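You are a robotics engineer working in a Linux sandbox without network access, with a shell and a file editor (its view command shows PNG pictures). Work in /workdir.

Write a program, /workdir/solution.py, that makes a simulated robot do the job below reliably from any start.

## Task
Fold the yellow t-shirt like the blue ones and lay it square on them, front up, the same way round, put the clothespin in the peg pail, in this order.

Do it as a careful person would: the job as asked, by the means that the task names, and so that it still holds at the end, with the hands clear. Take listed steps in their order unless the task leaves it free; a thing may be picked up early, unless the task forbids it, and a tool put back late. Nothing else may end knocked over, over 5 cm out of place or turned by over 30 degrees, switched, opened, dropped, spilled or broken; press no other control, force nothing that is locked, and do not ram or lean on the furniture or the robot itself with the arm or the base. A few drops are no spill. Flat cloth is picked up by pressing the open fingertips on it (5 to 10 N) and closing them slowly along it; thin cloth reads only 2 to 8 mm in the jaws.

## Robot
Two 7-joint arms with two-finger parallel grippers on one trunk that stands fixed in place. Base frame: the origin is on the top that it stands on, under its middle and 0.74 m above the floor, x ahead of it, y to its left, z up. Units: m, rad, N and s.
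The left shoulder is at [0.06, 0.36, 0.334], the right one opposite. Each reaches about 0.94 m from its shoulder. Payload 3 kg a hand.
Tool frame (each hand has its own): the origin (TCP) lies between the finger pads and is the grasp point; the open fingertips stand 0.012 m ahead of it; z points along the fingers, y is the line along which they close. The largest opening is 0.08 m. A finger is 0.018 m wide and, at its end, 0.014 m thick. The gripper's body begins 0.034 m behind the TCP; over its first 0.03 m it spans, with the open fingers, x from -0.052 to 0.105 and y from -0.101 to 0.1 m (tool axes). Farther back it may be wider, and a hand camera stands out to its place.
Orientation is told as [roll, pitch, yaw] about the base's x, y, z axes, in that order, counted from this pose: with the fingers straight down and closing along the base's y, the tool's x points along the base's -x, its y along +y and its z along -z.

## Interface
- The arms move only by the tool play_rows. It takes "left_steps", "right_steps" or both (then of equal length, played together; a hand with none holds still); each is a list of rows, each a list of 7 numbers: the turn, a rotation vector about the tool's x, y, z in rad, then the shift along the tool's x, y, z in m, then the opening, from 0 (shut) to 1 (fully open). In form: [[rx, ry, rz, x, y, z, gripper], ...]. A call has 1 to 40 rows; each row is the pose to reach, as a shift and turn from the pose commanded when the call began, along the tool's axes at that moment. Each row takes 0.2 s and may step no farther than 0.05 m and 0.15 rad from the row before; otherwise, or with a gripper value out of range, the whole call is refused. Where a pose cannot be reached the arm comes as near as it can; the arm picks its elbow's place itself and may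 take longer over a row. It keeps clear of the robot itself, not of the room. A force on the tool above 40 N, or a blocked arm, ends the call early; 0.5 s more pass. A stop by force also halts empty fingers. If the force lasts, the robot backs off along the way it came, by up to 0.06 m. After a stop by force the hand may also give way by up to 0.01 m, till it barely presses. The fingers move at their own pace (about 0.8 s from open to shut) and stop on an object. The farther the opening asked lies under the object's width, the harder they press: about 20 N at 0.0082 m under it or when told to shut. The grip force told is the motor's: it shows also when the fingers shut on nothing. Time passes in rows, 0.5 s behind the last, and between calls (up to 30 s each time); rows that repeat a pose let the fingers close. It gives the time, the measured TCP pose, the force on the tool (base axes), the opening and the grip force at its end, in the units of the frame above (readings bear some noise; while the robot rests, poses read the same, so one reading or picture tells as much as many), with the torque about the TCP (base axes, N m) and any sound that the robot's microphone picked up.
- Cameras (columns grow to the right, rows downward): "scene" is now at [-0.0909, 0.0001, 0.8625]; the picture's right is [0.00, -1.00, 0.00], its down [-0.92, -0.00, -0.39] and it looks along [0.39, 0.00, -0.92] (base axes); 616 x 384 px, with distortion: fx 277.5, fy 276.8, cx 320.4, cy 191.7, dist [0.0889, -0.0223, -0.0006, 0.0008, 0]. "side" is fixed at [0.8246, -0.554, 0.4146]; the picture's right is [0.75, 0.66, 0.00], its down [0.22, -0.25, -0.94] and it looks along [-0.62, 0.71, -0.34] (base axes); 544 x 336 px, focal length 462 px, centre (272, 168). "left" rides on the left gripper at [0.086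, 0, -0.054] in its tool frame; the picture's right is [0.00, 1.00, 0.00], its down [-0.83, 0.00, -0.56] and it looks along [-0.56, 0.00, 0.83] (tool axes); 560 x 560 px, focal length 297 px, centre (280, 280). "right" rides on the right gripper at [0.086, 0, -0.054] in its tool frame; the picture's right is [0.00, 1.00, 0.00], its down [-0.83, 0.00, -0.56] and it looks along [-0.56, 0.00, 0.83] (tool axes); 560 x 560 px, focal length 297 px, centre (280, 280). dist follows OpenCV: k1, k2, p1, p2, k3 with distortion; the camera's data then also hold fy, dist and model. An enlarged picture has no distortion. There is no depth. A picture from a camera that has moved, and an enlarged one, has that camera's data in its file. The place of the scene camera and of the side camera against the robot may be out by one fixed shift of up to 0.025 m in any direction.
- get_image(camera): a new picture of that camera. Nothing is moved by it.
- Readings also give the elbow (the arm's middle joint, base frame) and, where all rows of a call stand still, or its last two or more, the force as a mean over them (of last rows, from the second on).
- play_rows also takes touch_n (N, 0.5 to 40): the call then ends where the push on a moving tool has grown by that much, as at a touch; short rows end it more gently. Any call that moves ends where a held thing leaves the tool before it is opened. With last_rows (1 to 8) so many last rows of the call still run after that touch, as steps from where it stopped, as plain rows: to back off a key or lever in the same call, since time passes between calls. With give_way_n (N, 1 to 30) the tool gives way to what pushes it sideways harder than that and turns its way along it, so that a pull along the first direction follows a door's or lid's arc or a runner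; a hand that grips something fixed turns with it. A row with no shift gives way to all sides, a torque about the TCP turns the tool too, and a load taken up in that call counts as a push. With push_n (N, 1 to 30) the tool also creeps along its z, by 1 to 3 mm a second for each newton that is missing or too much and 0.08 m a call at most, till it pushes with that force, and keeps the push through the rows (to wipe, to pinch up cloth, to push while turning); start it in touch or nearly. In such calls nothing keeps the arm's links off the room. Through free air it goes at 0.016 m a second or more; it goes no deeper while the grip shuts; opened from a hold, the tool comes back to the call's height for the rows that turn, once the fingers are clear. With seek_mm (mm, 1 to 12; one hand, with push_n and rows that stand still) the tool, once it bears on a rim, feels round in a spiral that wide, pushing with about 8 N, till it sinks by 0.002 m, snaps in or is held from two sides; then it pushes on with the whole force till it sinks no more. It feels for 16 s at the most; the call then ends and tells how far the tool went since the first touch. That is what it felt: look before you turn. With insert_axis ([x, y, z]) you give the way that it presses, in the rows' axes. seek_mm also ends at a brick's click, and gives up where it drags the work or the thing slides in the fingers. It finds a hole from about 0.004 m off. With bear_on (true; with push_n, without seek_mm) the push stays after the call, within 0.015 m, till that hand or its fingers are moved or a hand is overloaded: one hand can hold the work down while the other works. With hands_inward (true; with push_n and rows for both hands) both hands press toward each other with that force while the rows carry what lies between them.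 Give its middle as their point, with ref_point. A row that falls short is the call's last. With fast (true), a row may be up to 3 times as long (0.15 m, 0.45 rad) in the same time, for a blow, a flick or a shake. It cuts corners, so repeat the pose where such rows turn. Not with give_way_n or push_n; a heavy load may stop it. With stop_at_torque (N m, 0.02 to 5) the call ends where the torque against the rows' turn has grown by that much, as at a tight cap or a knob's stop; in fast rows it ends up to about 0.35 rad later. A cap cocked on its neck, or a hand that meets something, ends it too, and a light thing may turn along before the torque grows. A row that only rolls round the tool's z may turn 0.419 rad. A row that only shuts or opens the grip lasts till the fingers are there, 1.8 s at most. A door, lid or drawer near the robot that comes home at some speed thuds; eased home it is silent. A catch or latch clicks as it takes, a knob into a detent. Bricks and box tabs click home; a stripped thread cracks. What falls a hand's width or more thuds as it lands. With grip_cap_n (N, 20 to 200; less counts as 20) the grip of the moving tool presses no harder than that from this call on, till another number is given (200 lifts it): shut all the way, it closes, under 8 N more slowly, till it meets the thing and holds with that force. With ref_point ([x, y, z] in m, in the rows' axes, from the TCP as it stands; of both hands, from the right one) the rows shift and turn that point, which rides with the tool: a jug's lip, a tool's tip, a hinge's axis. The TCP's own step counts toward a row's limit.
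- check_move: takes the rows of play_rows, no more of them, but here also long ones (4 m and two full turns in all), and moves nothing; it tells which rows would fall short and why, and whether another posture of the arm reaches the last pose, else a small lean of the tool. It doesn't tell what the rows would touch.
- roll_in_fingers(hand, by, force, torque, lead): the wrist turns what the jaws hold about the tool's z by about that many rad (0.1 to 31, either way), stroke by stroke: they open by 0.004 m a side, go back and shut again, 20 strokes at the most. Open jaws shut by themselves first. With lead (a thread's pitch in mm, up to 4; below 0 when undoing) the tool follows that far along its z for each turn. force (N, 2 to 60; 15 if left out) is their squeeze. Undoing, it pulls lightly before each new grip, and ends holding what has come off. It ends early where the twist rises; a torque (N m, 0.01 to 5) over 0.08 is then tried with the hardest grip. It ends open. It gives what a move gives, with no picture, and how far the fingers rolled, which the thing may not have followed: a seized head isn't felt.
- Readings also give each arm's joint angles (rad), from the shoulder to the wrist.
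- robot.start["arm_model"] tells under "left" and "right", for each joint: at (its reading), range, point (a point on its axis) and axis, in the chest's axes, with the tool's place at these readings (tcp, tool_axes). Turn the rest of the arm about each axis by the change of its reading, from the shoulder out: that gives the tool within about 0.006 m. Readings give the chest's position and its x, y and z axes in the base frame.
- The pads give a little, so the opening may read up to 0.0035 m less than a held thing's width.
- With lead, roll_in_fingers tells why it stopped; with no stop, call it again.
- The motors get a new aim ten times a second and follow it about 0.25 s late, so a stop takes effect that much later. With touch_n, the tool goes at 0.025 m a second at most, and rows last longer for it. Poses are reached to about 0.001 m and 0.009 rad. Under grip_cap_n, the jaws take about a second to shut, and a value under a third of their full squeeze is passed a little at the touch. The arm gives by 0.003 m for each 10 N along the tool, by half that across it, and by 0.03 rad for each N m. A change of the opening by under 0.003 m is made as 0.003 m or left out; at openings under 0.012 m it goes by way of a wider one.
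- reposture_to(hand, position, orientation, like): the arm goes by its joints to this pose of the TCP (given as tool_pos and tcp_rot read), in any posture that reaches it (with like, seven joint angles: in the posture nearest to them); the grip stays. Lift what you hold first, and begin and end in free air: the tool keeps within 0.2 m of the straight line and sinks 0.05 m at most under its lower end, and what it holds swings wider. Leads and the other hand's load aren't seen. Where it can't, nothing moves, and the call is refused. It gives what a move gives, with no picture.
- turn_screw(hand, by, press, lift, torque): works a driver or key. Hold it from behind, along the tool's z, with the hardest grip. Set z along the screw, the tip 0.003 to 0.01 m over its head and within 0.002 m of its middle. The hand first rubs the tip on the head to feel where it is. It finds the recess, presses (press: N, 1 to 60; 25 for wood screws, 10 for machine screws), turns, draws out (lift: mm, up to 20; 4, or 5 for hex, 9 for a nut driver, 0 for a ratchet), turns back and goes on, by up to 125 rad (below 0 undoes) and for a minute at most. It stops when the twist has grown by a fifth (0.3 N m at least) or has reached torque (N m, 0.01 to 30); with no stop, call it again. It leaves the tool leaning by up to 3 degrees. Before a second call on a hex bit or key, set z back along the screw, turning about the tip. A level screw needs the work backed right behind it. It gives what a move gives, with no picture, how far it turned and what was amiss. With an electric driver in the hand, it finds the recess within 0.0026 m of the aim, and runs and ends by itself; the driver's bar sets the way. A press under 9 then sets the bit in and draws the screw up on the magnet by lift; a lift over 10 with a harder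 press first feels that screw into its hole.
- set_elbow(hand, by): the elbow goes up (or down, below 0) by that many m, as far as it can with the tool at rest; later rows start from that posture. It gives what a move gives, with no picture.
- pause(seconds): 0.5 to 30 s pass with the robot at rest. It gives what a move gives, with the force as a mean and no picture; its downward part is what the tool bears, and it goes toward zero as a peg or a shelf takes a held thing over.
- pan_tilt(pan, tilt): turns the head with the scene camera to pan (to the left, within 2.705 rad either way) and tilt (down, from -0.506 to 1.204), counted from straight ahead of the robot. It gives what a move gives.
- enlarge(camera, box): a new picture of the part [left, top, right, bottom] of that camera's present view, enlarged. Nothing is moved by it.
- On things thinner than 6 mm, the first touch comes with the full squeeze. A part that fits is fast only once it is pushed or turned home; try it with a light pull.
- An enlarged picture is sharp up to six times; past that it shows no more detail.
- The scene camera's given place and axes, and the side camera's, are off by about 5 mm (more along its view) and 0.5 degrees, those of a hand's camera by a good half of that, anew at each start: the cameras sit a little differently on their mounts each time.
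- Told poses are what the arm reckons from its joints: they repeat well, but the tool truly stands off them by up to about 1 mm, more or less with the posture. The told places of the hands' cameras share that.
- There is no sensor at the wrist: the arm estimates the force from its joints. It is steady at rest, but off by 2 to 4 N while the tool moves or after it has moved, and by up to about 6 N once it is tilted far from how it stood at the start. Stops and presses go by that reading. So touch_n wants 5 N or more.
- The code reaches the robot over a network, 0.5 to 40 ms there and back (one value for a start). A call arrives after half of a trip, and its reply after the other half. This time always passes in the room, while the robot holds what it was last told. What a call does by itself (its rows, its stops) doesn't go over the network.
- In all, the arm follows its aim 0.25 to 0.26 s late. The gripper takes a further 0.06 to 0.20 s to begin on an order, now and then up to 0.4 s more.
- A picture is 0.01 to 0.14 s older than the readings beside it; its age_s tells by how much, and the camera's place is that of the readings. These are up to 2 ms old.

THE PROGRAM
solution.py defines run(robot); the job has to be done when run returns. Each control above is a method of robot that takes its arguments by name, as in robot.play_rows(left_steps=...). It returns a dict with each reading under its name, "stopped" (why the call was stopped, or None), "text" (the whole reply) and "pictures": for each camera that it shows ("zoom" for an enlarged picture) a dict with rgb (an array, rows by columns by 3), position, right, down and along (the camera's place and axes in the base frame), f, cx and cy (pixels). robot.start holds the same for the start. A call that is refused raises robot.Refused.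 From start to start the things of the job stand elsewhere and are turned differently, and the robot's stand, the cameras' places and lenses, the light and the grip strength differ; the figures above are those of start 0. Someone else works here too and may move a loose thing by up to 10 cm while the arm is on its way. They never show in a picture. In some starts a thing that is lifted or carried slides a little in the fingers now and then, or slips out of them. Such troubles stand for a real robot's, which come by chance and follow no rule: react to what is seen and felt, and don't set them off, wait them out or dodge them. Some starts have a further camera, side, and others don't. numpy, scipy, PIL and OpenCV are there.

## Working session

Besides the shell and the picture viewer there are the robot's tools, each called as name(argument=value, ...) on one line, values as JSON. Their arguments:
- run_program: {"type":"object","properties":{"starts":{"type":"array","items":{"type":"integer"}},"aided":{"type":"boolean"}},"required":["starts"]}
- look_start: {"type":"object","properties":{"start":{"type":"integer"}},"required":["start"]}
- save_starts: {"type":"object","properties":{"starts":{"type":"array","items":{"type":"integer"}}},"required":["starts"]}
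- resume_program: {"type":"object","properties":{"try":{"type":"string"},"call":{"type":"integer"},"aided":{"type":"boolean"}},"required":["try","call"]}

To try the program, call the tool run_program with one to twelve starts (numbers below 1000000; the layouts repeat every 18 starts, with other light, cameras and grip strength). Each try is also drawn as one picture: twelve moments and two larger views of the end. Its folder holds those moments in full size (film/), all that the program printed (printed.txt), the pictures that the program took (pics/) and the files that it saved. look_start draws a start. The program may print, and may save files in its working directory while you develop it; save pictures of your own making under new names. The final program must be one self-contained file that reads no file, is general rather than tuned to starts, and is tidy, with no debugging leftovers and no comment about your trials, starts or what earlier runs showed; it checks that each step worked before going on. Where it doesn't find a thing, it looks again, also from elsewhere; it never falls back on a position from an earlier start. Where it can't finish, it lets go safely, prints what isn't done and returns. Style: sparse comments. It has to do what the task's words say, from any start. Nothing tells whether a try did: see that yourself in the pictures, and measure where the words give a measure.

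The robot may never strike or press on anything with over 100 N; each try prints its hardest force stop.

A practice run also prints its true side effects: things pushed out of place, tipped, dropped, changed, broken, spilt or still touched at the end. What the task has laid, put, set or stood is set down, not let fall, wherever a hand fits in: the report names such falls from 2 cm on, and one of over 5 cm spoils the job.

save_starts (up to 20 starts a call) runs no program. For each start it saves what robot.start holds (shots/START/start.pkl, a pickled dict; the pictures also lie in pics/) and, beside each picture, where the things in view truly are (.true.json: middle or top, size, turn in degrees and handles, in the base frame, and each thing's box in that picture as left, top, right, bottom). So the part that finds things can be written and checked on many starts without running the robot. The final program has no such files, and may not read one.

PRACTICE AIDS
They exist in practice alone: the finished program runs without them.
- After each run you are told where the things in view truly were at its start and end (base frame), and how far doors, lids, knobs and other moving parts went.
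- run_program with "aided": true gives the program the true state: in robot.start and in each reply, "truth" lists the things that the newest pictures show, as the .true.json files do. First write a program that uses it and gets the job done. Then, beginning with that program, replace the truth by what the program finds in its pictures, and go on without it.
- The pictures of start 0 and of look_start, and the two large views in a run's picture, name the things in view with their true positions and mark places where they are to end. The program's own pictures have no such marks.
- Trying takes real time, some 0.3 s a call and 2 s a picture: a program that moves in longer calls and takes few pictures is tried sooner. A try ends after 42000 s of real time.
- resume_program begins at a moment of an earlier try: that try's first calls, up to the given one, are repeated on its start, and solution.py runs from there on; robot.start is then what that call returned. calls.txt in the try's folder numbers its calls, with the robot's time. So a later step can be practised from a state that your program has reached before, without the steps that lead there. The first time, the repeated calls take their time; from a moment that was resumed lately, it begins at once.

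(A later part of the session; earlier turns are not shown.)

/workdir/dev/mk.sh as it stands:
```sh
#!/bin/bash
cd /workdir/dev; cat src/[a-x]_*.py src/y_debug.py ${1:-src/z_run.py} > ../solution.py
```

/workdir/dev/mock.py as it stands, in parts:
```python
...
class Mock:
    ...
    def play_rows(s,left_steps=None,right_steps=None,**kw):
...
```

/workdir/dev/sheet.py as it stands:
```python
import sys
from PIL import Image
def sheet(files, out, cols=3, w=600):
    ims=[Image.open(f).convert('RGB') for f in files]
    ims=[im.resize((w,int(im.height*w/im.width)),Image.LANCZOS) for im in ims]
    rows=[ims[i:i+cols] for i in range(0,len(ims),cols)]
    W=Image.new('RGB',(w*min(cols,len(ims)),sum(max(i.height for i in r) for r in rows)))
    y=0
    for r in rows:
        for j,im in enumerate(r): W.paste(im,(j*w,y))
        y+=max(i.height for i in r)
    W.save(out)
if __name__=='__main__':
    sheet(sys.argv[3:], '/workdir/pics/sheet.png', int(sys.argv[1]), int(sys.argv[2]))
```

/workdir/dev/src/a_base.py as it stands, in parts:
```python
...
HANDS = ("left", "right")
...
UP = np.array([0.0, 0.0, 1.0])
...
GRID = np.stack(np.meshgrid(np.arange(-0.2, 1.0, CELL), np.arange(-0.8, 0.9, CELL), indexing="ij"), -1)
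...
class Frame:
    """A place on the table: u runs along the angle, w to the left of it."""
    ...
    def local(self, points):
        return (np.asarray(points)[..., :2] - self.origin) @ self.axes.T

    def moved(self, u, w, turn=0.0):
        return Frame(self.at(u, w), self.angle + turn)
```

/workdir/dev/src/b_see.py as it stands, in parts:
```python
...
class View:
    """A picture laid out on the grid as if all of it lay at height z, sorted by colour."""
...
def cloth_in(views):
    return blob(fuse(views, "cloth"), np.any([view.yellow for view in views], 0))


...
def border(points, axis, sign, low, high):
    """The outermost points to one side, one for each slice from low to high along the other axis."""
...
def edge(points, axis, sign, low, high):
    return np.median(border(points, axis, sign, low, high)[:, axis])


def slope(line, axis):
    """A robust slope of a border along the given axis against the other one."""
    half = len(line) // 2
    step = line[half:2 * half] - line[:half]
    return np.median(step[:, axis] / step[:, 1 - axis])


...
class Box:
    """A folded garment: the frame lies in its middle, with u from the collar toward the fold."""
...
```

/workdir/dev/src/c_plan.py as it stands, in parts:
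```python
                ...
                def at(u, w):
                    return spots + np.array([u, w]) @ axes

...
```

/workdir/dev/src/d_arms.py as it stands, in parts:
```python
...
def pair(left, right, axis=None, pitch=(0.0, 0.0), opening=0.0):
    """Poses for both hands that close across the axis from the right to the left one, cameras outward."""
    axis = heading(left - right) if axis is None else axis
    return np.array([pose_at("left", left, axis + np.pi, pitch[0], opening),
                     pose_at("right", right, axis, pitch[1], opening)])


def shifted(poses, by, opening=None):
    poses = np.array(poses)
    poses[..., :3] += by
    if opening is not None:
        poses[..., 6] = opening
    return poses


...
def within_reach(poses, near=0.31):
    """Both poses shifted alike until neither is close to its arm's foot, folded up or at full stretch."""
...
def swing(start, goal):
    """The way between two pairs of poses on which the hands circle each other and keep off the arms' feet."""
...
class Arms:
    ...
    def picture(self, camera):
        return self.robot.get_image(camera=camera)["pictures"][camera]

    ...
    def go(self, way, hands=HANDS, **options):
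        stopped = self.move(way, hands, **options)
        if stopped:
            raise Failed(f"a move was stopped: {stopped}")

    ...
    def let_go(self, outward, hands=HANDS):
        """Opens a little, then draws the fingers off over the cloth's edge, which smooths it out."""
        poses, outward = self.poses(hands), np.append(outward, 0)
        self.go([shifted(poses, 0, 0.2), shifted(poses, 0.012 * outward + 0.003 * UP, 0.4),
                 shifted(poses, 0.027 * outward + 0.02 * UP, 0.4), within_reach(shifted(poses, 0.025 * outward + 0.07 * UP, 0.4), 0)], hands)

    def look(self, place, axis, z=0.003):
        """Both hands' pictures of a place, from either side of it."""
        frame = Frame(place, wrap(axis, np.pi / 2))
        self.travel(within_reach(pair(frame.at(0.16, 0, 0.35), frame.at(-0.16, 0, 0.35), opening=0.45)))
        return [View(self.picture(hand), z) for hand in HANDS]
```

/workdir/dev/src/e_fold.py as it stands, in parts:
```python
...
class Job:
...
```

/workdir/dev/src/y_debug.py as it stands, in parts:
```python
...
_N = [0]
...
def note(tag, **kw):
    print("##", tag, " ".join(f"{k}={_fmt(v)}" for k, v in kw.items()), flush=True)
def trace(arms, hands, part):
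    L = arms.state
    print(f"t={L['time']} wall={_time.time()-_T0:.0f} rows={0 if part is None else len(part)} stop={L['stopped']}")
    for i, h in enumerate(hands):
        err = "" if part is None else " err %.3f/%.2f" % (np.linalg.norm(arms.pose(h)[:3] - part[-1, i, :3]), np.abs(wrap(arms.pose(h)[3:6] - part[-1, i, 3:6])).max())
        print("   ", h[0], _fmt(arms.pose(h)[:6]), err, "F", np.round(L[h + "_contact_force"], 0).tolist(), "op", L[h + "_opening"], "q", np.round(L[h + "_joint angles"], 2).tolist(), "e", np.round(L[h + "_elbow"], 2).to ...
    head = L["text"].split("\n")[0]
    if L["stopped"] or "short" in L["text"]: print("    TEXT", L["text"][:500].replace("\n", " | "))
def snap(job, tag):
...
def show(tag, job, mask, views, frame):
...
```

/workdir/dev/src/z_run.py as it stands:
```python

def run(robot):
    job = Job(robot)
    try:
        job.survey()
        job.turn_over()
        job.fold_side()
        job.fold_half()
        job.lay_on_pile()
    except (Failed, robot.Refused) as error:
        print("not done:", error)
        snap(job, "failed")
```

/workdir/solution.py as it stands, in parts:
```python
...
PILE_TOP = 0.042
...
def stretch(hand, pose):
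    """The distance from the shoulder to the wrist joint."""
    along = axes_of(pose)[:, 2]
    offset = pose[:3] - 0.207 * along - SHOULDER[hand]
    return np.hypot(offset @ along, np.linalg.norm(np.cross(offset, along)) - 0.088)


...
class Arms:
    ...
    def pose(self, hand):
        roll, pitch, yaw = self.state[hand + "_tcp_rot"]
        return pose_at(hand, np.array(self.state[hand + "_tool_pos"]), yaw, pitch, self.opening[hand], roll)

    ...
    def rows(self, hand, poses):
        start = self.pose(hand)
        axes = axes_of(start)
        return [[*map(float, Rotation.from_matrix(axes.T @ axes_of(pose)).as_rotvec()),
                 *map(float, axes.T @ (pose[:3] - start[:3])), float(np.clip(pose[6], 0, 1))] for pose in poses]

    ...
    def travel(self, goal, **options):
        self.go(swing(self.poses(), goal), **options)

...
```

```bash
cd /workdir/dev; cat > src/z_exp.py <<'E'

import sys
def closeup(job, tag):
    _N[0] += 1
    tiles = []
    for cam in ("left", "right"):
        im = job.robot.enlarge(camera=cam, box=[170, 290, 390, 510])["pictures"]["zoom"]["rgb"]
        tiles.append(cv2.resize(im, (336, 336), interpolation=cv2.INTER_AREA))
    im = np.ascontiguousarray(np.hstack(tiles)[..., ::-1])
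    cv2.putText(im, f"{_N[0]} {tag}", (5, 20), 0, 0.7, (255, 255, 255), 2)
    cv2.imwrite(f"close_{_N[0]:02d}.png", im)

def tilted(frame, u, w, z, tilt, opening=0.0, lean=0.28):
    z, opening, tilt = (np.broadcast_to(v, 2) for v in (z, opening, tilt))
    poses = pair(frame.at(u[0], w[0], z[0]), frame.at(u[1], w[1], z[1]), frame.angle + np.pi / 2, (-lean, -lean))
    poses[:, 3] = [-tilt[0], tilt[1]]
    poses[:, 6] = opening / 0.08
    return poses

def grab(job, frame, out, edge_u, w, inside, opening, tilt, surface, force=7):
    arms = job.arms
    inside, opening, tilt, surface = (np.array(v, float) for v in (inside, opening, tilt, surface))
    u = edge_u - out * (inside + opening / 2)
    z = surface + 0.012 + (opening / 2 + 0.014) * np.sin(tilt) + 0.006
    poses = tilted(frame, u, w, z, out * tilt, opening)
    above = [within_reach(shifted(poses, height * UP), near) for height, near in ((0.14, 0.3), (0.07, 0), (0.03, 0))]
    arms.go(swing(arms.poses(), above[0]) + above[1:] + [shifted(poses, 0.008 * UP), poses])
    def part(shares, sink):
        steps = {}
        for i, h in enumerate(HANDS):
            steps[h + "_steps"] = [[0, 0, 0, 0, 0, float(sink * (shares[0] - s) * opening[i] / 2 * np.tan(tilt[i]) + 1e-4 * k), float(s * opening[i] / 0.08)] for k, s in enumerate(shares)]
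        arms.state = arms.robot.play_rows(**steps, push_n=force)
        arms.opening.update({h: shares[-1] * opening[i] / 0.08 for i, h in enumerate(HANDS)})
        trace(arms, HANDS, None)
    part([1] * 4, 0); closeup(job, "pressed")
    part([1, 0.85, 0.7, 0.55, 0.45], 1); closeup(job, "half")
    part([0.45, 0.3, 0.15, 0, 0], 0); closeup(job, "shut")
    return u

VAR = {
 54.2: dict(strip=([0.604, 0.176], -134.1), order=1, g2=dict(inside=[0.012, -0.003], opening=[0.04, 0.045], tilt=[0.15, 0.18], surface=[0.003, 0.0]),
            g3=dict(inside=[0.01, -0.012], opening=[0.06, 0.06], tilt=[0.06, 0.22], surface=[0.008, 0.0])),
}
def run(robot):
    sys.stdout = open("log.txt", "w")
    job = Job(robot); arms = job.arms
    arms.opening = {h: 0.45 for h in HANDS}
    v = VAR[min(VAR, key=lambda t: abs(t - robot.start["time"]))]
    strip, length = Frame(v["strip"][0], np.radians(v["strip"][1])), 0.435
    try:
        views = [View(arms.picture(h), 0.005) for h in HANDS]
        mask = cloth_in(views)
        frame = strip.moved(length / 2, 0, np.pi)
        for _ in range(2):
            sides = [border(frame.local(GRID[mask]), 1, sign, -0.18, 0.18) for sign in (1, -1)]
            frame = frame.moved(0, np.mean([np.median(side[:, 1]) for side in sides]), np.mean([slope(side, 1) for side in sides]))
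        points = frame.local(GRID[mask])
        w = np.array([edge(points, 1, sign, 0.15, 0.2) - sign * 0.018 for sign in (1, -1)])
        w = w.mean() + np.array([1, -1]) * max(0.068, (w[0] - w[1]) / 2)
        top = np.array([edge(points, 0, 1, one - 0.01, one + 0.01) for one in w])
        hem = np.array([edge(points, 0, -1, one - 0.01, one + 0.01) for one in w])
        note("half", w=w, top=top, hem=hem)
        g = v["g2"]
        start = grab(job, frame, 1, top, w, **g)
        goal = hem + np.array(g["inside"]) + g["opening"] - 0.008
        way = []
        for turn in np.linspace(0, np.pi, 11)[1:]:
            share = (1 - np.cos(turn)) / 2
            z = 0.018 + 0.3 * (start - goal).mean() * np.sin(turn) + 0.012 * share
            way.append(tilted(frame, start + share * (goal - start), w, z, np.array(g["tilt"]) * (1 - share)))
        way[3:-1] = [within_reach(poses, 0) for poses in way[3:-1]]
        arms.go(way[:4], step=0.035); closeup(job, "up")
        arms.go(way[4:], step=0.035); closeup(job, "over")
        arms.let_go(-frame.axes[0]); closeup(job, "let go")
        bframe = frame.moved(hem.mean() / 2, 0)
        views = arms.look(bframe.origin, bframe.angle + np.pi / 2, 0.01)
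        bundle = Box(cloth_in(views), bframe.angle)
        show("bundle", job, bundle.mask, views, bundle.frame)
        w = np.array([1, -1]) * max(0.068, bundle.width / 2 - 0.02)
        hem_u = bundle.frame.local(frame.at(hem.mean(), 0))[0]
        note("bundle", length=bundle.length, width=bundle.width, hem_u=hem_u, edge=np.array([edge(bundle.points, 0, -1, one - 0.01, one + 0.01) for one in w]))
        g = v["g3"]
        u = grab(job, bundle.frame, -1, np.full(2, hem_u), w, **g)
        arms.go([tilted(bundle.frame, u + 0.03, w, 0.1, 0)], step=0.03); closeup(job, "peel")
        arms.go([tilted(bundle.frame, u + 0.12, w, 0.2, 0), tilted(bundle.frame, u + 0.15, w, 0.27, 0)], step=0.035); snap(job, "hanging")
    except (Failed, robot.Refused) as error:
        print("not done:", error)
        snap(job, "failed")
    sys.stdout.flush()
E
for s in 14 8 12; do grep -E "^-- show (7|10)" ../runs/010_start$s/printed.txt | cut -c1-60; grep "## plan" ../runs/010_start$s/printed.txt; sed -n 42,49p ../runs/010_start$s/calls.txt | tr '\n' ';'; echo; done
```

```text
-- show 7 turned frame [0.621, -0.141] 150.0 [{'centre': [0.
-- show 10 strip frame [0.427, -0.04] 330.7 [{'centre': [0.4
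## plan risk=1.260 at=[0.61, -0.16] angle=150.000 side=1 order=-1 least=0.017 which=[40  0  1 50]
42 63.3 s play_rows;43 65.5 s play_rows;44 65.5 s get_image;45 65.6 s get_image;46 65.7 s get_image;47 71.3 s play_rows;48 78.2 s play_rows;49 78.2 s get_image;
-- show 7 turned frame [0.612, -0.206] 139.1 [{'centre': [0.
-- show 10 strip frame [0.439, -0.068] 320.4 [{'centre': [0.
## plan risk=0.590 at=[0.6, -0.22] angle=140.000 side=1 order=-1 least=0.020 which=[ 1 40 54 50]
42 58.5 s play_rows;43 60.5 s play_rows;44 60.5 s get_image;45 60.6 s get_image;46 60.7 s get_image;47 67.5 s play_rows;48 74.7 s play_rows;49 74.7 s get_image;
-- show 7 turned frame [0.614, -0.193] 140.1 [{'centre': [0.
-- show 10 strip frame [0.443, -0.059] 320.1 [{'centre': [0.
## plan risk=0.548 at=[0.6, -0.21] angle=140.000 side=1 order=-1 least=0.022 which=[ 1  0 40 54]
42 60.1 s play_rows;43 62.8 s play_rows;44 62.8 s get_image;45 62.9 s get_image;46 63.0 s get_image;47 70.1 s play_rows;48 77.2 s play_rows;49 77.2 s get_image;
```

```bash
cd /workdir/dev; python3 - <<'E'
p='src/z_exp.py'; s=open(p).read()
s=s.replace('''surface=[0.008, 0.0])),
}''','''surface=[0.008, 0.0])),
 60.7: dict(strip=([0.612, -0.206], 139.1), order=-1, g2=dict(inside=[-0.003, 0.008], opening=[0.04, 0.04], tilt=[0.3, 0.15], surface=[0.0, 0.003]),
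            g3=dict(inside=[-0.012, 0.003], opening=[0.055, 0.05], tilt=[0.35, 0.1], surface=[0.0, 0.008])),
}''')
open(p,'w').write(s)
E
./mk.sh src/z_exp.py; python3 -m py_compile ../solution.py
```

```text
(no output)
```

resume_program(try="010_start2", call=46, aided=true)

```text
start 2: the program ran to its end; ended at 98 s after 42 calls; force stops 0; side effects: small tee is still touched; picture: runs/011_start2/film.png
truly, at the start (base frame, m): small yellow t-shirt middle [0.318, 0.097, 0.002], its own corners (two of the hem, then the upper outer ends) [[0.352, -0.187, 0.002], [0.597, 0.038, 0.002], [0.427, 0.351, 0.003], [0.055, 0.011, 0.003]], the middle of its top edge [0.181, 0.246, 0.002], 100% lying open; clothespin middle [0.26, 0.461, 0.005], turned 21.0 degrees; peg pail middle [0.48, 0.533, 0.043], turned 44.0 degrees; small folded blue t-shirt middle [0.659, 0.339, 0.031], turned 59.0 degrees; small folded blue t-shirt middle [0.643, 0.337, 0.01], turned 56.0 degrees
truly, at the end (base frame, m): small yellow t-shirt middle [0.414, 0.014, 0.193], its own corners (two of the hem, then the upper outer ends) [[0.409, -0.034, 0.27], [0.375, 0.007, 0.268], [0.44, -0.034, 0.194], [0.383, 0.049, 0.247]], the middle of its top edge [0.414, -0.003, 0.288], 10% lying open; clothespin middle [0.26, 0.461, 0.005], turned 21.0 degrees; peg pail middle [0.48, 0.533, 0.043], turned 44.0 degrees
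```

resume_program(try="010_start8", call=46, aided=true)

```text
start 8: the program ran to its end; ended at 97 s after 42 calls; force stops 0; side effects: small tee is still touched; picture: runs/012_start8/film.png
truly, at the start (base frame, m): small yellow t-shirt middle [0.385, -0.174, 0.002], its own corners (two of the hem, then the upper outer ends) [[0.623, -0.331, 0.002], [0.609, 0.002, 0.002], [0.26, 0.073, 0.003], [0.281, -0.431, 0.003]], the middle of its top edge [0.182, -0.183, 0.002], 100% lying open; clothespin middle [0.126, 0.07, 0.005], turned -74.0 degrees; peg pail middle [0.231, 0.306, 0.043], turned -82.0 degrees; small folded blue t-shirt middle [0.48, 0.317, 0.031], turned 62.0 degrees; small folded blue t-shirt middle [0.471, 0.313, 0.01], turned 59.0 degrees
truly, at the end (base frame, m): small yellow t-shirt middle [0.394, -0.05, 0.133], its own corners (two of the hem, then the upper outer ends) [[0.428, 0.11, 0.089], [0.386, 0.009, 0.257], [0.368, -0.082, 0.203], [0.41, -0.115, 0.16]], the middle of its top edge [0.303, -0.117, 0.164], 22% lying open; clothespin middle [0.126, 0.07, 0.005], turned -74.0 degrees; peg pail middle [0.231, 0.306, 0.043], turned -82.0 degrees; small folded blue t-shirt middle [0.48, 0.317, 0.031], turned 62.0 degrees; small folded blue t-shirt middle [0.471, 0.313, 0.01], turned 59.0 degrees
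```

```bash
ls -lt /workdir/runs | head -4
```

```text
total 76
drwxr-xr-x 4 agent agent 4096 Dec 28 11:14 012_start8
drwxr-xr-x 4 agent agent 4096 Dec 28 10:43 011_start2
drwxr-xr-x 4 agent agent 4096 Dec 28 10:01 010_start7
```

```bash
cd /workdir; for r in 011_start2 012_start8; do cut -c1-150 runs/$r/log.txt | sed 's/ q \[.*//' ; done; python3 dev/sheet.py 3 600 runs/011_start2/close_*.png runs/011_start2/show_07.png runs/011_start2/snap*.png; ls runs/011_start2
```

```text
## half w=[0.067, -0.069] top=[0.215, 0.21] hem=[-0.228, -0.225]
t=61.5 wall=773 rows=29 stop=None
    l [0.531, 0.2, 0.026, -0.145, -0.281, -0.789]  err 0.001/0.00 F [0.0, 0.0, 0.0] op 0.0394
    r [0.631, 0.111, 0.025, 0.18, -0.278, 2.358]  err 0.002/0.00 F [-1.0, 0.0, 0.0] op 0.0437
t=63.3 wall=887 rows=0 stop=None
    l [0.531, 0.198, 0.021, -0.141, -0.281, -0.785]  F [-1.0, -1.0, 4.0] op 0.0394
    r [0.63, 0.112, 0.02, 0.171, -0.279, 2.358]  F [-5.0, -5.0, 9.0] op 0.045
t=65.3 wall=1005 rows=0 stop=None
    l [0.532, 0.197, 0.018, -0.143, -0.279, -0.785]  F [0.0, 1.0, 7.0] op 0.0167
    r [0.63, 0.113, 0.018, 0.173, -0.283, 2.36]  F [-1.0, -0.0, 9.0] op 0.019
t=67.3 wall=1088 rows=0 stop=None
    l [0.532, 0.196, 0.018, -0.145, -0.279, -0.791]  F [1.0, -1.0, 7.0] op 0.0031
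    r [0.63, 0.112, 0.018, 0.174, -0.279, 2.359]  F [0.0, -1.0, 8.0] op 0.0024
t=69.3 wall=1132 rows=7 stop=None
    l [0.442, 0.11, 0.127, -0.105, -0.283, -0.782]  err 0.002/0.01 F [2.0, -0.0, -1.0] op 0.0031
    r [0.537, 0.016, 0.125, 0.126, -0.279, 2.355]  err 0.004/0.01 F [0.0, 2.0, -1.0] op 0.0022
t=72.1 wall=1212 rows=11 stop=None
    l [0.272, -0.06, 0.03, -0.002, -0.283, -0.787]  err 0.001/0.00 F [0.0, 0.0, 3.0] op 0.0031
    r [0.364, -0.16, 0.03, -0.004, -0.281, 2.363]  err 0.001/0.01 F [1.0, 0.0, 3.0] op 0.0022
t=78.5 wall=1407 rows=5 stop=None
    l [0.254, -0.077, 0.099, 0.002, -0.279, -0.782]  err 0.001/0.00 F [1.0, 0.0, 1.0] op 0.0322
    r [0.346, -0.177, 0.099, -0.005, -0.281, 2.363]  err 0.001/0.00 F [-1.0, 1.0, -2.0] op 0.0322
t=80.9 wall=1429 rows=9 stop=None
    l [0.256, 0.056, 0.35, 0.0, -0.004, -0.789]  err 0.001/0.00 F [1.0, -1.0, -0.0] op 0.035
    r [0.483, -0.171, 0.35, 0.0, -0.004, 2.349]  err 0.002/0.01 F [0.0, -0.0, -1.0] op 0.0352
-- show 7 bundle frame [0.365, -0.056] 47.2 [{'centre': [0.364, -0.057, 0.013], 'corners': [[0.353, -0.188, 0.002], [0.494, -0.046, 0.021], [0.373, 0.
## bundle length=0.203 width=0.184 hem_u=-0.111 edge=[-0.099, -0.103]
t=83.9 wall=1451 rows=11 stop=None
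    l [0.264, -0.058, 0.028, 0.065, -0.278, -0.744]  err 0.001/0.00 F [1.0, -0.0, 1.0] op 0.0601
    r [0.354, -0.174, 0.027, -0.22, -0.278, 2.398]  err 0.001/0.00 F [0.0, 1.0, 1.0] op 0.0602
t=85.2 wall=1483 rows=0 stop=None
    l [0.265, -0.059, 0.023, 0.065, -0.277, -0.745]  F [1.0, 0.0, 2.0] op 0.0601
    r [0.353, -0.172, 0.023, -0.22, -0.279, 2.396]  F [1.0, 0.0, 1.0] op 0.0602
t=87.5 wall=1567 rows=0 stop=None
    l [0.266, -0.06, 0.019, 0.065, -0.279, -0.743]  F [1.0, -0.0, 6.0] op 0.0259
    r [0.354, -0.17, 0.02, -0.222, -0.279, 2.398]  F [2.0, 2.0, 7.0] op 0.0263
t=94.3 wall=1804 rows=0 stop=None
    l [0.267, -0.06, 0.019, 0.061, -0.279, -0.742]  F [1.0, 2.0, 8.0] op 0.0067
    r [0.354, -0.171, 0.019, -0.218, -0.278, 2.398]  F [1.0, 0.0, 8.0] op 0.0084
t=95.8 wall=1856 rows=3 stop=None
    l [0.284, -0.036, 0.098, 0.003, -0.276, -0.752]  err 0.002/0.01 F [1.0, 0.0, 0.0] op 0.0066
    r [0.374, -0.15, 0.099, -0.002, -0.281, 2.396]  err 0.002/0.00 F [1.0, 1.0, -1.0] op 0.0048
t=97.7 wall=1924 rows=7 stop=None
    l [0.365, 0.052, 0.27, -0.002, -0.281, -0.743]  err 0.001/0.00 F [2.0, -1.0, -1.0] op 0.0066
    r [0.457, -0.063, 0.269, 0.002, -0.279, 2.395]  err 0.002/0.00 F [-2.0, 1.0, -1.0] op 0.0048
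-- snap 12 hanging
## half w=[0.07, -0.073] top=[0.213, 0.205] hem=[-0.231, -0.233]
t=68.5 wall=1051 rows=29 stop=None
    l [0.613, -0.122, 0.053, -0.3, -0.279, -2.259]  err 0.040/0.00 F [2.0, -1.0, 1.0] op 0.0384
    r [0.532, -0.24, 0.034, 0.145, -0.278, 0.883]  err 0.008/0.00 F [-0.0, -1.0, 0.0] op 0.0384
    TEXT time: 68.5 | left_tool_pos: [0.6128, -0.1215, 0.0529] | left_tcp_rot: [-0.3, -0.279, -2.259] | left_contact_force: [2.1, -1.0, 0.9] | left_wr
t=69.8 wall=1078 rows=0 stop=None
    l [0.611, -0.122, 0.048, -0.3, -0.279, -2.259]  F [2.0, 0.0, 1.0] op 0.0384
    r [0.533, -0.236, 0.025, 0.145, -0.278, 0.883]  F [-0.0, -1.0, 1.0] op 0.0384
t=71.6 wall=1115 rows=0 stop=None
    l [0.611, -0.119, 0.04, -0.295, -0.279, -2.253]  F [3.0, 1.0, 2.0] op 0.0184
    r [0.532, -0.235, 0.019, 0.143, -0.272, 0.887]  F [1.0, 0.0, 5.0] op 0.0174
t=73.7 wall=1166 rows=0 stop=None
    l [0.61, -0.119, 0.036, -0.295, -0.283, -2.257]  F [3.0, -1.0, 2.0] op 0.0
    r [0.532, -0.237, 0.018, 0.145, -0.271, 0.883]  F [1.0, -2.0, 10.0] op 0.0022
t=74.8 wall=1194 rows=8 stop=None
    l [0.612, -0.129, 0.041, -0.298, -0.283, -2.263]  err 0.143/0.10 F [2.0, -1.0, 0.0] op 0.0
    r [0.526, -0.23, 0.052, 0.147, -0.29, 0.883]  err 0.142/0.05 F [1.0, 0.0, -3.0] op 0.0022
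    TEXT time: 74.8 | left_tool_pos: [0.6125, -0.1287, 0.0411] | left_tcp_rot: [-0.298, -0.283, -2.263] | left_contact_force: [1.5, -0.9, 0.0] | left_
t=78.9 wall=1297 rows=15 stop=None
    l [0.331, 0.113, 0.031, -0.005, -0.278, -2.264]  err 0.001/0.00 F [0.0, 0.0, 3.0] op 0.0
    r [0.247, -0.003, 0.029, 0.0, -0.276, 0.878]  err 0.001/0.00 F [0.0, 0.0, -0.0] op 0.0022
t=81.0 wall=1373 rows=5 stop=None
    l [0.31, 0.129, 0.1, -0.002, -0.274, -2.264]  err 0.001/0.00 F [0.0, -0.0, 2.0] op 0.032
    r [0.227, 0.012, 0.101, 0.002, -0.276, 0.878]  err 0.001/0.00 F [0.0, 2.0, -3.0] op 0.0322
t=84.5 wall=1394 rows=9 stop=None
    l [0.458, 0.131, 0.351, -0.002, -0.004, -2.257]  err 0.003/0.00 F [2.0, -2.0, 0.0] op 0.035
    r [0.252, -0.117, 0.349, -0.004, -0.009, 0.881]  err 0.001/0.01 F [0.0, 2.0, -2.0] op 0.0352
-- show 7 bundle frame [0.336, -0.002] 316.4 [{'centre': [0.346, -0.019, 0.016], 'corners': [[0.471, -0.015, 0.01], [0.329, 0.14, 0.004], [0.209, 0.03
## bundle length=0.228 width=0.193 hem_u=-0.107 edge=[-0.105, -0.077]
t=87.6 wall=1417 rows=11 stop=None
    l [0.322, 0.116, 0.032, 0.353, -0.279, -2.33]  err 0.001/0.00 F [2.0, 0.0, 2.0] op 0.055
    r [0.223, -0.004, 0.03, -0.098, -0.272, 0.81]  err 0.002/0.01 F [1.0, 0.0, -1.0] op 0.0502
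t=88.9 wall=1449 rows=0 stop=None
    l [0.322, 0.114, 0.027, 0.351, -0.277, -2.33]  F [1.0, -0.0, 5.0] op 0.0548
    r [0.226, -0.003, 0.022, -0.098, -0.272, 0.812]  F [0.0, 0.0, 1.0] op 0.0502
t=91.0 wall=1495 rows=0 stop=None
    l [0.322, 0.112, 0.022, 0.349, -0.279, -2.33]  F [2.0, 1.0, 7.0] op 0.0244
    r [0.228, -0.002, 0.017, -0.094, -0.276, 0.81]  F [1.0, -1.0, 5.0] op 0.0226
t=93.4 wall=1546 rows=0 stop=None
    l [0.323, 0.11, 0.02, 0.349, -0.279, -2.33]  F [1.0, -0.0, 6.0] op 0.0024
    r [0.228, -0.002, 0.016, -0.092, -0.274, 0.811]  F [-0.0, -1.0, 7.0] op 0.0016
t=94.8 wall=1580 rows=3 stop=None
    l [0.344, 0.096, 0.099, 0.007, -0.281, -2.336]  err 0.001/0.01 F [3.0, -1.0, 0.0] op 0.002
    r [0.247, -0.023, 0.098, -0.007, -0.279, 0.805]  err 0.002/0.01 F [2.0, 2.0, -3.0] op 0.0016
t=96.8 wall=1619 rows=7 stop=None
    l [0.431, 0.014, 0.271, -0.002, -0.281, -2.332]  err 0.001/0.00 F [2.0, -1.0, -1.0] op 0.002
    r [0.334, -0.106, 0.27, 0.0, -0.283, 0.811]  err 0.000/0.00 F [1.0, 1.0, -0.0] op 0.0016
-- snap 12 hanging
calls.txt
close_01.png
close_02.png
close_03.png
close_04.png
close_05.png
close_06.png
close_08.png
close_09.png
close_10.png
close_11.png
film
film.png
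log.txt
pics
printed.txt
show_07.png
snap_12.png
solution.py
state_07.pkl
```

View /workdir/pics/sheet.png

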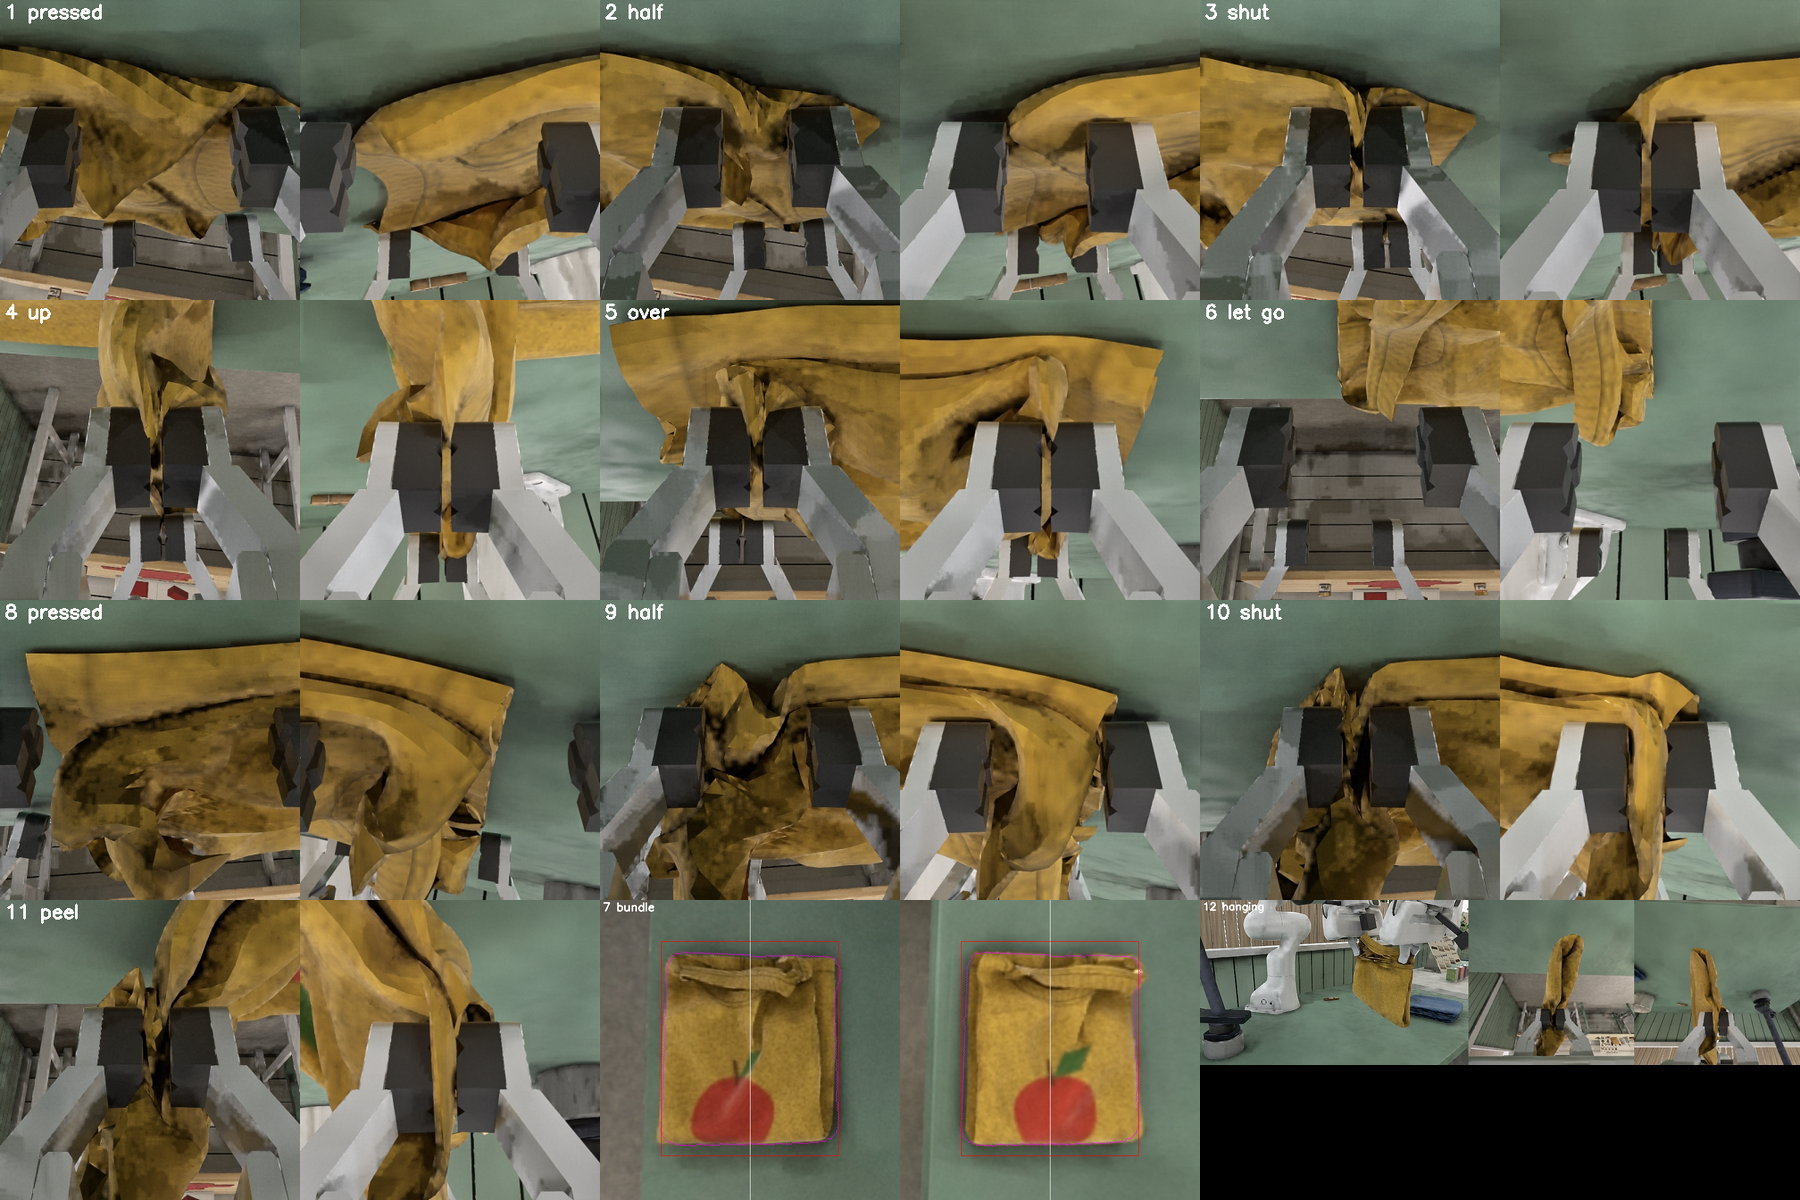

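```bash
cd /workdir/dev; python3 - <<'E'
s=open('src/z_exp.py').read()
head=s[:s.index('def grab(')]
body='''
def eased(hand, pose, pitches=(-0.85, 0.3), rolls=(-0.5, 0.5)):
    tries = np.tile(pose, (24 * 21, 1))
    tries[:, 3], tries[:, 4] = (g.ravel() for g in np.meshgrid(np.linspace(*rolls, 21), np.linspace(*pitches, 24)))
    tries = np.vstack([pose, tries])
    short = np.array([max(0.0, 0.232 - stretch(hand, one), stretch(hand, one) - 0.705) for one in tries])
    return tries[np.argmin(50 * short + np.sum((tries[:, 3:5] - pose[3:5]) ** 2, 1))]

def grab(job, frame, out, edge_u, w, inside, opening, tilt, surface, force=7):
    arms = job.arms
    inside, opening, tilt, surface = (np.array(v, float) for v in (inside, opening, tilt, surface))
    u = edge_u - out * (inside + opening / 2)
    z = surface + 0.012 + (opening / 2 + 0.014) * np.sin(tilt) + 0.004
    poses = tilted(frame, u, w, z, out * tilt, opening)
    above = [within_reach(shifted(poses, height * UP), near) for height, near in ((0.14, 0.3), (0.07, 0), (0.03, 0))]
    arms.go(swing(arms.poses(), above[0]) + above[1:] + [shifted(poses, 0.008 * UP), poses])
    def part(shares, sink):
        steps = {}
        for i, h in enumerate(HANDS):
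            steps[h + "_steps"] = [[0, 0, 0, 0, 0, float(sink * (shares[0] - s) * opening[i] / 2 * np.tan(tilt[i]) + 1e-4 * k), float(s * opening[i] / 0.08)] for k, s in enumerate(shares)]
        arms.state = arms.robot.play_rows(**steps, push_n=force)
        arms.opening.update({h: shares[-1] * opening[i] / 0.08 for i, h in enumerate(HANDS)})
        trace(arms, HANDS, None)
    part([1, 1, 1, 1, 0.7, 0.4, 0.1, 0], 0.5); closeup(job, "shut")
    return u

VAR = {
 54.2: dict(strip=([0.604, 0.176], -134.1), pile=([0.66, 0.335], 328.9)),
 60.7: dict(strip=([0.612, -0.206], 139.1), pile=([0.48, 0.317], 332)),
}
def run(robot):
    sys.stdout = open("log.txt", "w", 1)
    job = Job(robot); arms = job.arms
    arms.opening = {h: 0.45 for h in HANDS}
    v = VAR[min(VAR, key=lambda t: abs(t - robot.start["time"]))]
    strip, length = Frame(v["strip"][0], np.radians(v["strip"][1])), 0.435
    try:
        views = [View(arms.picture(h), 0.005) for h in HANDS]
        mask = cloth_in(views)
        frame = strip.moved(length / 2, 0, np.pi)
        for _ in range(2):
            sides = [border(frame.local(GRID[mask]), 1, sign, -0.18, 0.18) for sign in (1, -1)]
            frame = frame.moved(0, np.mean([np.median(side[:, 1]) for side in sides]), np.mean([slope(side, 1) for side in sides]))
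        points = frame.local(GRID[mask])
        w = np.array([edge(points, 1, sign, -0.2, -0.15) - sign * 0.02 for sign in (1, -1)])
        w = w.mean() + np.array([1, -1]) * max(0.068, (w[0] - w[1]) / 2)
        neck = edge(points, 0, 1, -0.02, 0.02)
        hem = np.array([edge(points, 0, -1, one - 0.01, one + 0.01) for one in w])
        note("half", w=w, neck=neck, hem=hem)
        start = grab(job, frame, -1, hem, w, [0.007] * 2, [0.036] * 2, [0.05] * 2, [0.006] * 2)
        goal = np.full(2, neck - 0.025)
        way = []
        for turn in np.linspace(0, np.pi, 11)[1:]:
            share = (1 - np.cos(turn)) / 2
            z = 0.018 + 0.3 * (goal - start).mean() * np.sin(turn) + 0.017 * share
            way.append(tilted(frame, start + share * (goal - start), w, z, -0.2 * share, lean=0.28 + 0.08 * share))
        way[:-1] = [within_reach(poses, 0) for poses in way[:-1]]
        r = robot.check_move(**{h + "_steps": arms.rows(h, np.array(way)[:, i]) for i, h in enumerate(HANDS)})
        print("CHECK", {k: v for k, v in r.items() if k != "pictures"})
        arms.go(way, step=0.035); closeup(job, "over")
        arms.let_go(frame.axes[0])
        bframe = frame.moved(neck - 0.1, 0)
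        views = arms.look(bframe.origin, bframe.angle + np.pi / 2, 0.01)
        mask = cloth_in(views)
        show("bundle", job, mask, views, bframe)
        points = frame.local(GRID[mask])
        w = np.array([edge(points, 1, sign, neck - 0.17, neck - 0.12) - sign * 0.02 for sign in (1, -1)])
        w = w.mean() + np.array([1, -1]) * max(0.068, (w[0] - w[1]) / 2)
        fold = np.array([edge(points, 0, -1, one - 0.01, one + 0.01) for one in w])
        note("bundle", w=w, fold_from_neck=neck - fold)
        u = grab(job, frame, -1, fold, w, [0.008] * 2, [0.036] * 2, [0.0] * 2, [0.012] * 2)
        hang = 0.218
        arms.go([tilted(frame, u + 0.02, w, 0.09, 0), tilted(frame, u + 0.07, w, 0.2, 0), tilted(frame, u + 0.09, w, 0.3, 0)], step=0.035); snap(job, "hanging")
        pile = Frame(v["pile"][0], np.radians(v["pile"][1]))
        w = w - w.mean()
        def over(u, height):
            poses = tilted(pile, [u, u], w, PILE_TOP + 0.012 + height, 0)
            return np.array([eased(h, p, (-0.85, -0.28)) for h, p in zip(HANDS, poses)])
        end = 0.099
        arms.travel(over(end - hang - 0.015, hang + 0.03), step=0.04); snap(job, "above")
        arms.go([over(end - hang - 0.005, hang), over(end - hang + 0.045, hang - 0.03), over(end - 0.1, 0.1)], step=0.025); snap(job, "laying")
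        arms.go([over(end - 0.02, 0.035), over(end, 0.015)], step=0.025); snap(job, "down")
        arms.let_go(pile.axes[0])
        views = arms.look(pile.origin, pile.angle + np.pi / 2, PILE_TOP + 0.012)
        laid = Box(cloth_in(views), pile.angle)
        show("laid", job, laid.mask, views, pile)
        note("laid", length=laid.length, width=laid.width, off=pile.local(laid.frame.origin), turn=np.degrees(laid.frame.angle - pile.angle))
        snap(job, "end")
    except (Failed, robot.Refused) as error:
        print("not done:", error)
        snap(job, "failed")
'''
open('src/z_exp.py','w').write(head+body)
E
./mk.sh src/z_exp.py; python3 -m py_compile ../solution.py; grep "show 14" ../runs/010_start8/printed.txt | cut -c1-60
```

```text
-- show 14 pile frame [0.479, 0.312] 331.5 [{'centre': [0.36
```

resume_program(try="010_start8", call=46, aided=true)

```text
start 8: the program ran to its end; ended at 116 s after 43 calls; force stops 0; side effects: none; picture: runs/013_start8/film.png
truly, at the start (base frame, m): small yellow t-shirt middle [0.385, -0.174, 0.002], its own corners (two of the hem, then the upper outer ends) [[0.623, -0.331, 0.002], [0.609, 0.002, 0.002], [0.26, 0.073, 0.003], [0.281, -0.431, 0.003]], the middle of its top edge [0.182, -0.183, 0.002], 100% lying open; clothespin middle [0.126, 0.07, 0.005], turned -74.0 degrees; peg pail middle [0.231, 0.306, 0.043], turned -82.0 degrees; small folded blue t-shirt middle [0.48, 0.317, 0.031], turned 62.0 degrees; small folded blue t-shirt middle [0.471, 0.313, 0.01], turned 59.0 degrees
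truly, at the end (base frame, m): small yellow t-shirt middle [0.479, 0.312, 0.052], its own corners (two of the hem, then the upper outer ends) [[0.365, 0.266, 0.027], [0.429, 0.407, 0.046], [0.421, 0.311, 0.055], [0.378, 0.315, 0.043]], the middle of its top edge [0.401, 0.394, 0.043], 32% lying open; clothespin middle [0.126, 0.07, 0.005], turned -74.0 degrees; peg pail middle [0.231, 0.306, 0.043], turned -82.0 degrees; small folded blue t-shirt middle [0.48, 0.317, 0.031], turned 62.0 degrees; small folded blue t-shirt middle [0.471, 0.313, 0.01], turned 59.0 degrees
```

```bash
cd /workdir; r=$(ls -d runs/013*); cut -c1-420 $r/log.txt | sed 's/ q \[.*//' ;  python3 dev/sheet.py 2 900 $(ls $r/{close,show,snap}_*.png | sort -t_ -k3)
```

```text
## half w=[0.067, -0.069] neck=0.207 hem=[-0.231, -0.233]
t=65.8 wall=23 rows=21 stop=None
    l [0.325, 0.112, 0.023, 0.049, -0.286, -2.257]  err 0.001/0.01 F [2.0, -1.0, 3.0] op 0.0354
    r [0.239, 0.009, 0.023, -0.054, -0.279, 0.881]  err 0.002/0.00 F [0.0, -0.0, -0.0] op 0.0354
t=77.9 wall=237 rows=0 stop=None
    l [0.325, 0.111, 0.019, 0.049, -0.285, -2.264]  F [2.0, -0.0, 7.0] op 0.0048
    r [0.241, 0.01, 0.017, -0.053, -0.279, 0.881]  F [0.0, 1.0, 7.0] op 0.0052
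CHECK {'stopped': None, 'text': 'every row is in reach', 'every row is in reach': '', 'truth': [{'name': 'small yellow t-shirt', 'centre': [0.438, -0.067, 0.007], 'corners': [[0.641, -0.125, 0.007], [0.327, 0.13, 0.001], [0.225, 0.003, 0.001], [0.529, -0.249, 0.009]], 'top_z': 0.029, 'own_corners': [[0.244, 0.049, 0.015], [0.27, 0.085, 0.012], [0.483, -0.193, 0.015], [0.544, -0.101, 0.012]], 'lies_open': 0.49, 'neck'
t=82.5 wall=341 rows=20 stop=None
    l [0.626, -0.133, 0.035, 0.197, -0.356, -2.26]  err 0.001/0.00 F [4.0, -1.0, 3.0] op 0.0048
    r [0.538, -0.239, 0.032, -0.199, -0.361, 0.883]  err 0.003/0.00 F [1.0, 2.0, 1.0] op 0.0046
t=84.3 wall=379 rows=5 stop=None
    l [0.645, -0.148, 0.104, 0.203, -0.361, -2.262]  err 0.002/0.01 F [1.0, -0.0, 0.0] op 0.0318
    r [0.558, -0.254, 0.102, -0.203, -0.359, 0.885]  err 0.001/0.00 F [-0.0, 0.0, -2.0] op 0.0316
t=87.0 wall=393 rows=9 stop=None
    l [0.625, -0.016, 0.351, -0.002, 0.003, -2.257]  err 0.002/0.00 F [2.0, -1.0, 1.0] op 0.0348
    r [0.421, -0.261, 0.35, 0.005, -0.002, 0.876]  err 0.001/0.00 F [1.0, 1.0, -4.0] op 0.0346
-- show 3 bundle frame [0.524, -0.138] 320.4 [{'centre': [0.52, -0.134, 0.011], 'corners': [[0.666, -0.161, 0.008], [0.506, -0.009, 0.009], [0.396, -0.141, 0.01], [0.569, -0.27, 0.023]], 'top_z': 0.031, 'lies_open': 0.27, 'neck': [0.59, -0.189, 0.002]}]
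## bundle w=[0.075, -0.074] fold_from_neck=[0.205, 0.203]
t=90.2 wall=414 rows=11 stop=None
    l [0.512, -0.03, 0.028, 0.002, -0.281, -2.264]  err 0.001/0.00 F [2.0, 1.0, 4.0] op 0.0348
    r [0.419, -0.147, 0.028, -0.003, -0.279, 0.883]  err 0.002/0.00 F [0.0, -0.0, 2.0] op 0.0346
t=97.7 wall=602 rows=0 stop=None
    l [0.51, -0.031, 0.023, 0.005, -0.279, -2.264]  F [2.0, 2.0, 7.0] op 0.0052
    r [0.42, -0.146, 0.02, -0.007, -0.281, 0.885]  F [-2.0, -2.0, 6.0] op 0.0018
t=100.3 wall=661 rows=10 stop=None
    l [0.581, -0.088, 0.298, -0.007, -0.283, -2.262]  err 0.002/0.01 F [1.0, -0.0, -1.0] op 0.0052
    r [0.488, -0.203, 0.298, 0.004, -0.272, 0.881]  err 0.003/0.01 F [0.0, 0.0, -3.0] op 0.0018
-- snap 5 hanging
t=104.9 wall=738 rows=16 stop=None
    l [0.396, 0.445, 0.301, 0.0, -0.276, -2.061]  err 0.002/0.00 F [1.0, 1.0, 0.0] op 0.0052
    r [0.329, 0.314, 0.304, 0.0, -0.286, 1.079]  err 0.003/0.01 F [-1.0, -1.0, -2.0] op 0.0018
-- snap 6 above
t=108.5 wall=859 rows=10 stop=None
    l [0.513, 0.384, 0.155, 0.002, -0.283, -2.056]  err 0.002/0.00 F [2.0, -3.0, -0.0] op 0.0052
    r [0.444, 0.252, 0.154, -0.003, -0.277, 1.08]  err 0.001/0.00 F [-0.0, -1.0, -1.0] op 0.0018
-- snap 7 laying
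t=110.6 wall=987 rows=7 stop=None
    l [0.603, 0.336, 0.069, 0.0, -0.284, -2.056]  err 0.000/0.00 F [0.0, -1.0, 2.0] op 0.0052
    r [0.532, 0.205, 0.068, 0.0, -0.281, 1.085]  err 0.001/0.00 F [-1.0, 3.0, -0.0] op 0.0018
-- snap 8 down
t=113.2 wall=1080 rows=5 stop=None
    l [0.625, 0.324, 0.138, 0.0, -0.284, -2.056]  err 0.000/0.00 F [2.0, -1.0, 2.0] op 0.0322
    r [0.554, 0.194, 0.138, 0.0, -0.281, 1.084]  err 0.000/0.00 F [0.0, -0.0, -1.0] op 0.0318
t=115.7 wall=1088 rows=6 stop=None
    l [0.556, 0.457, 0.35, 0.002, 0.007, -2.063]  err 0.001/0.01 F [1.0, 0.0, -0.0] op 0.0352
    r [0.405, 0.175, 0.35, -0.002, -0.003, 1.082]  err 0.001/0.00 F [3.0, 0.0, -1.0] op 0.0348
-- show 9 laid frame [0.48, 0.317] 332.0 [{'centre': [0.479, 0.312, 0.052], 'corners': [[0.617, 0.332, 0.059], [0.448, 0.458, 0.049], [0.342, 0.241, 0.049], [0.524, 0.198, 0.044]], 'top_z': 0.074, 'lies_open': 0.32, 'neck': [0.401, 0.394, 0.043]}]
## laid length=0.231 width=0.234 off=[0.0, -0.009] turn=0.697
-- snap 10 end
```

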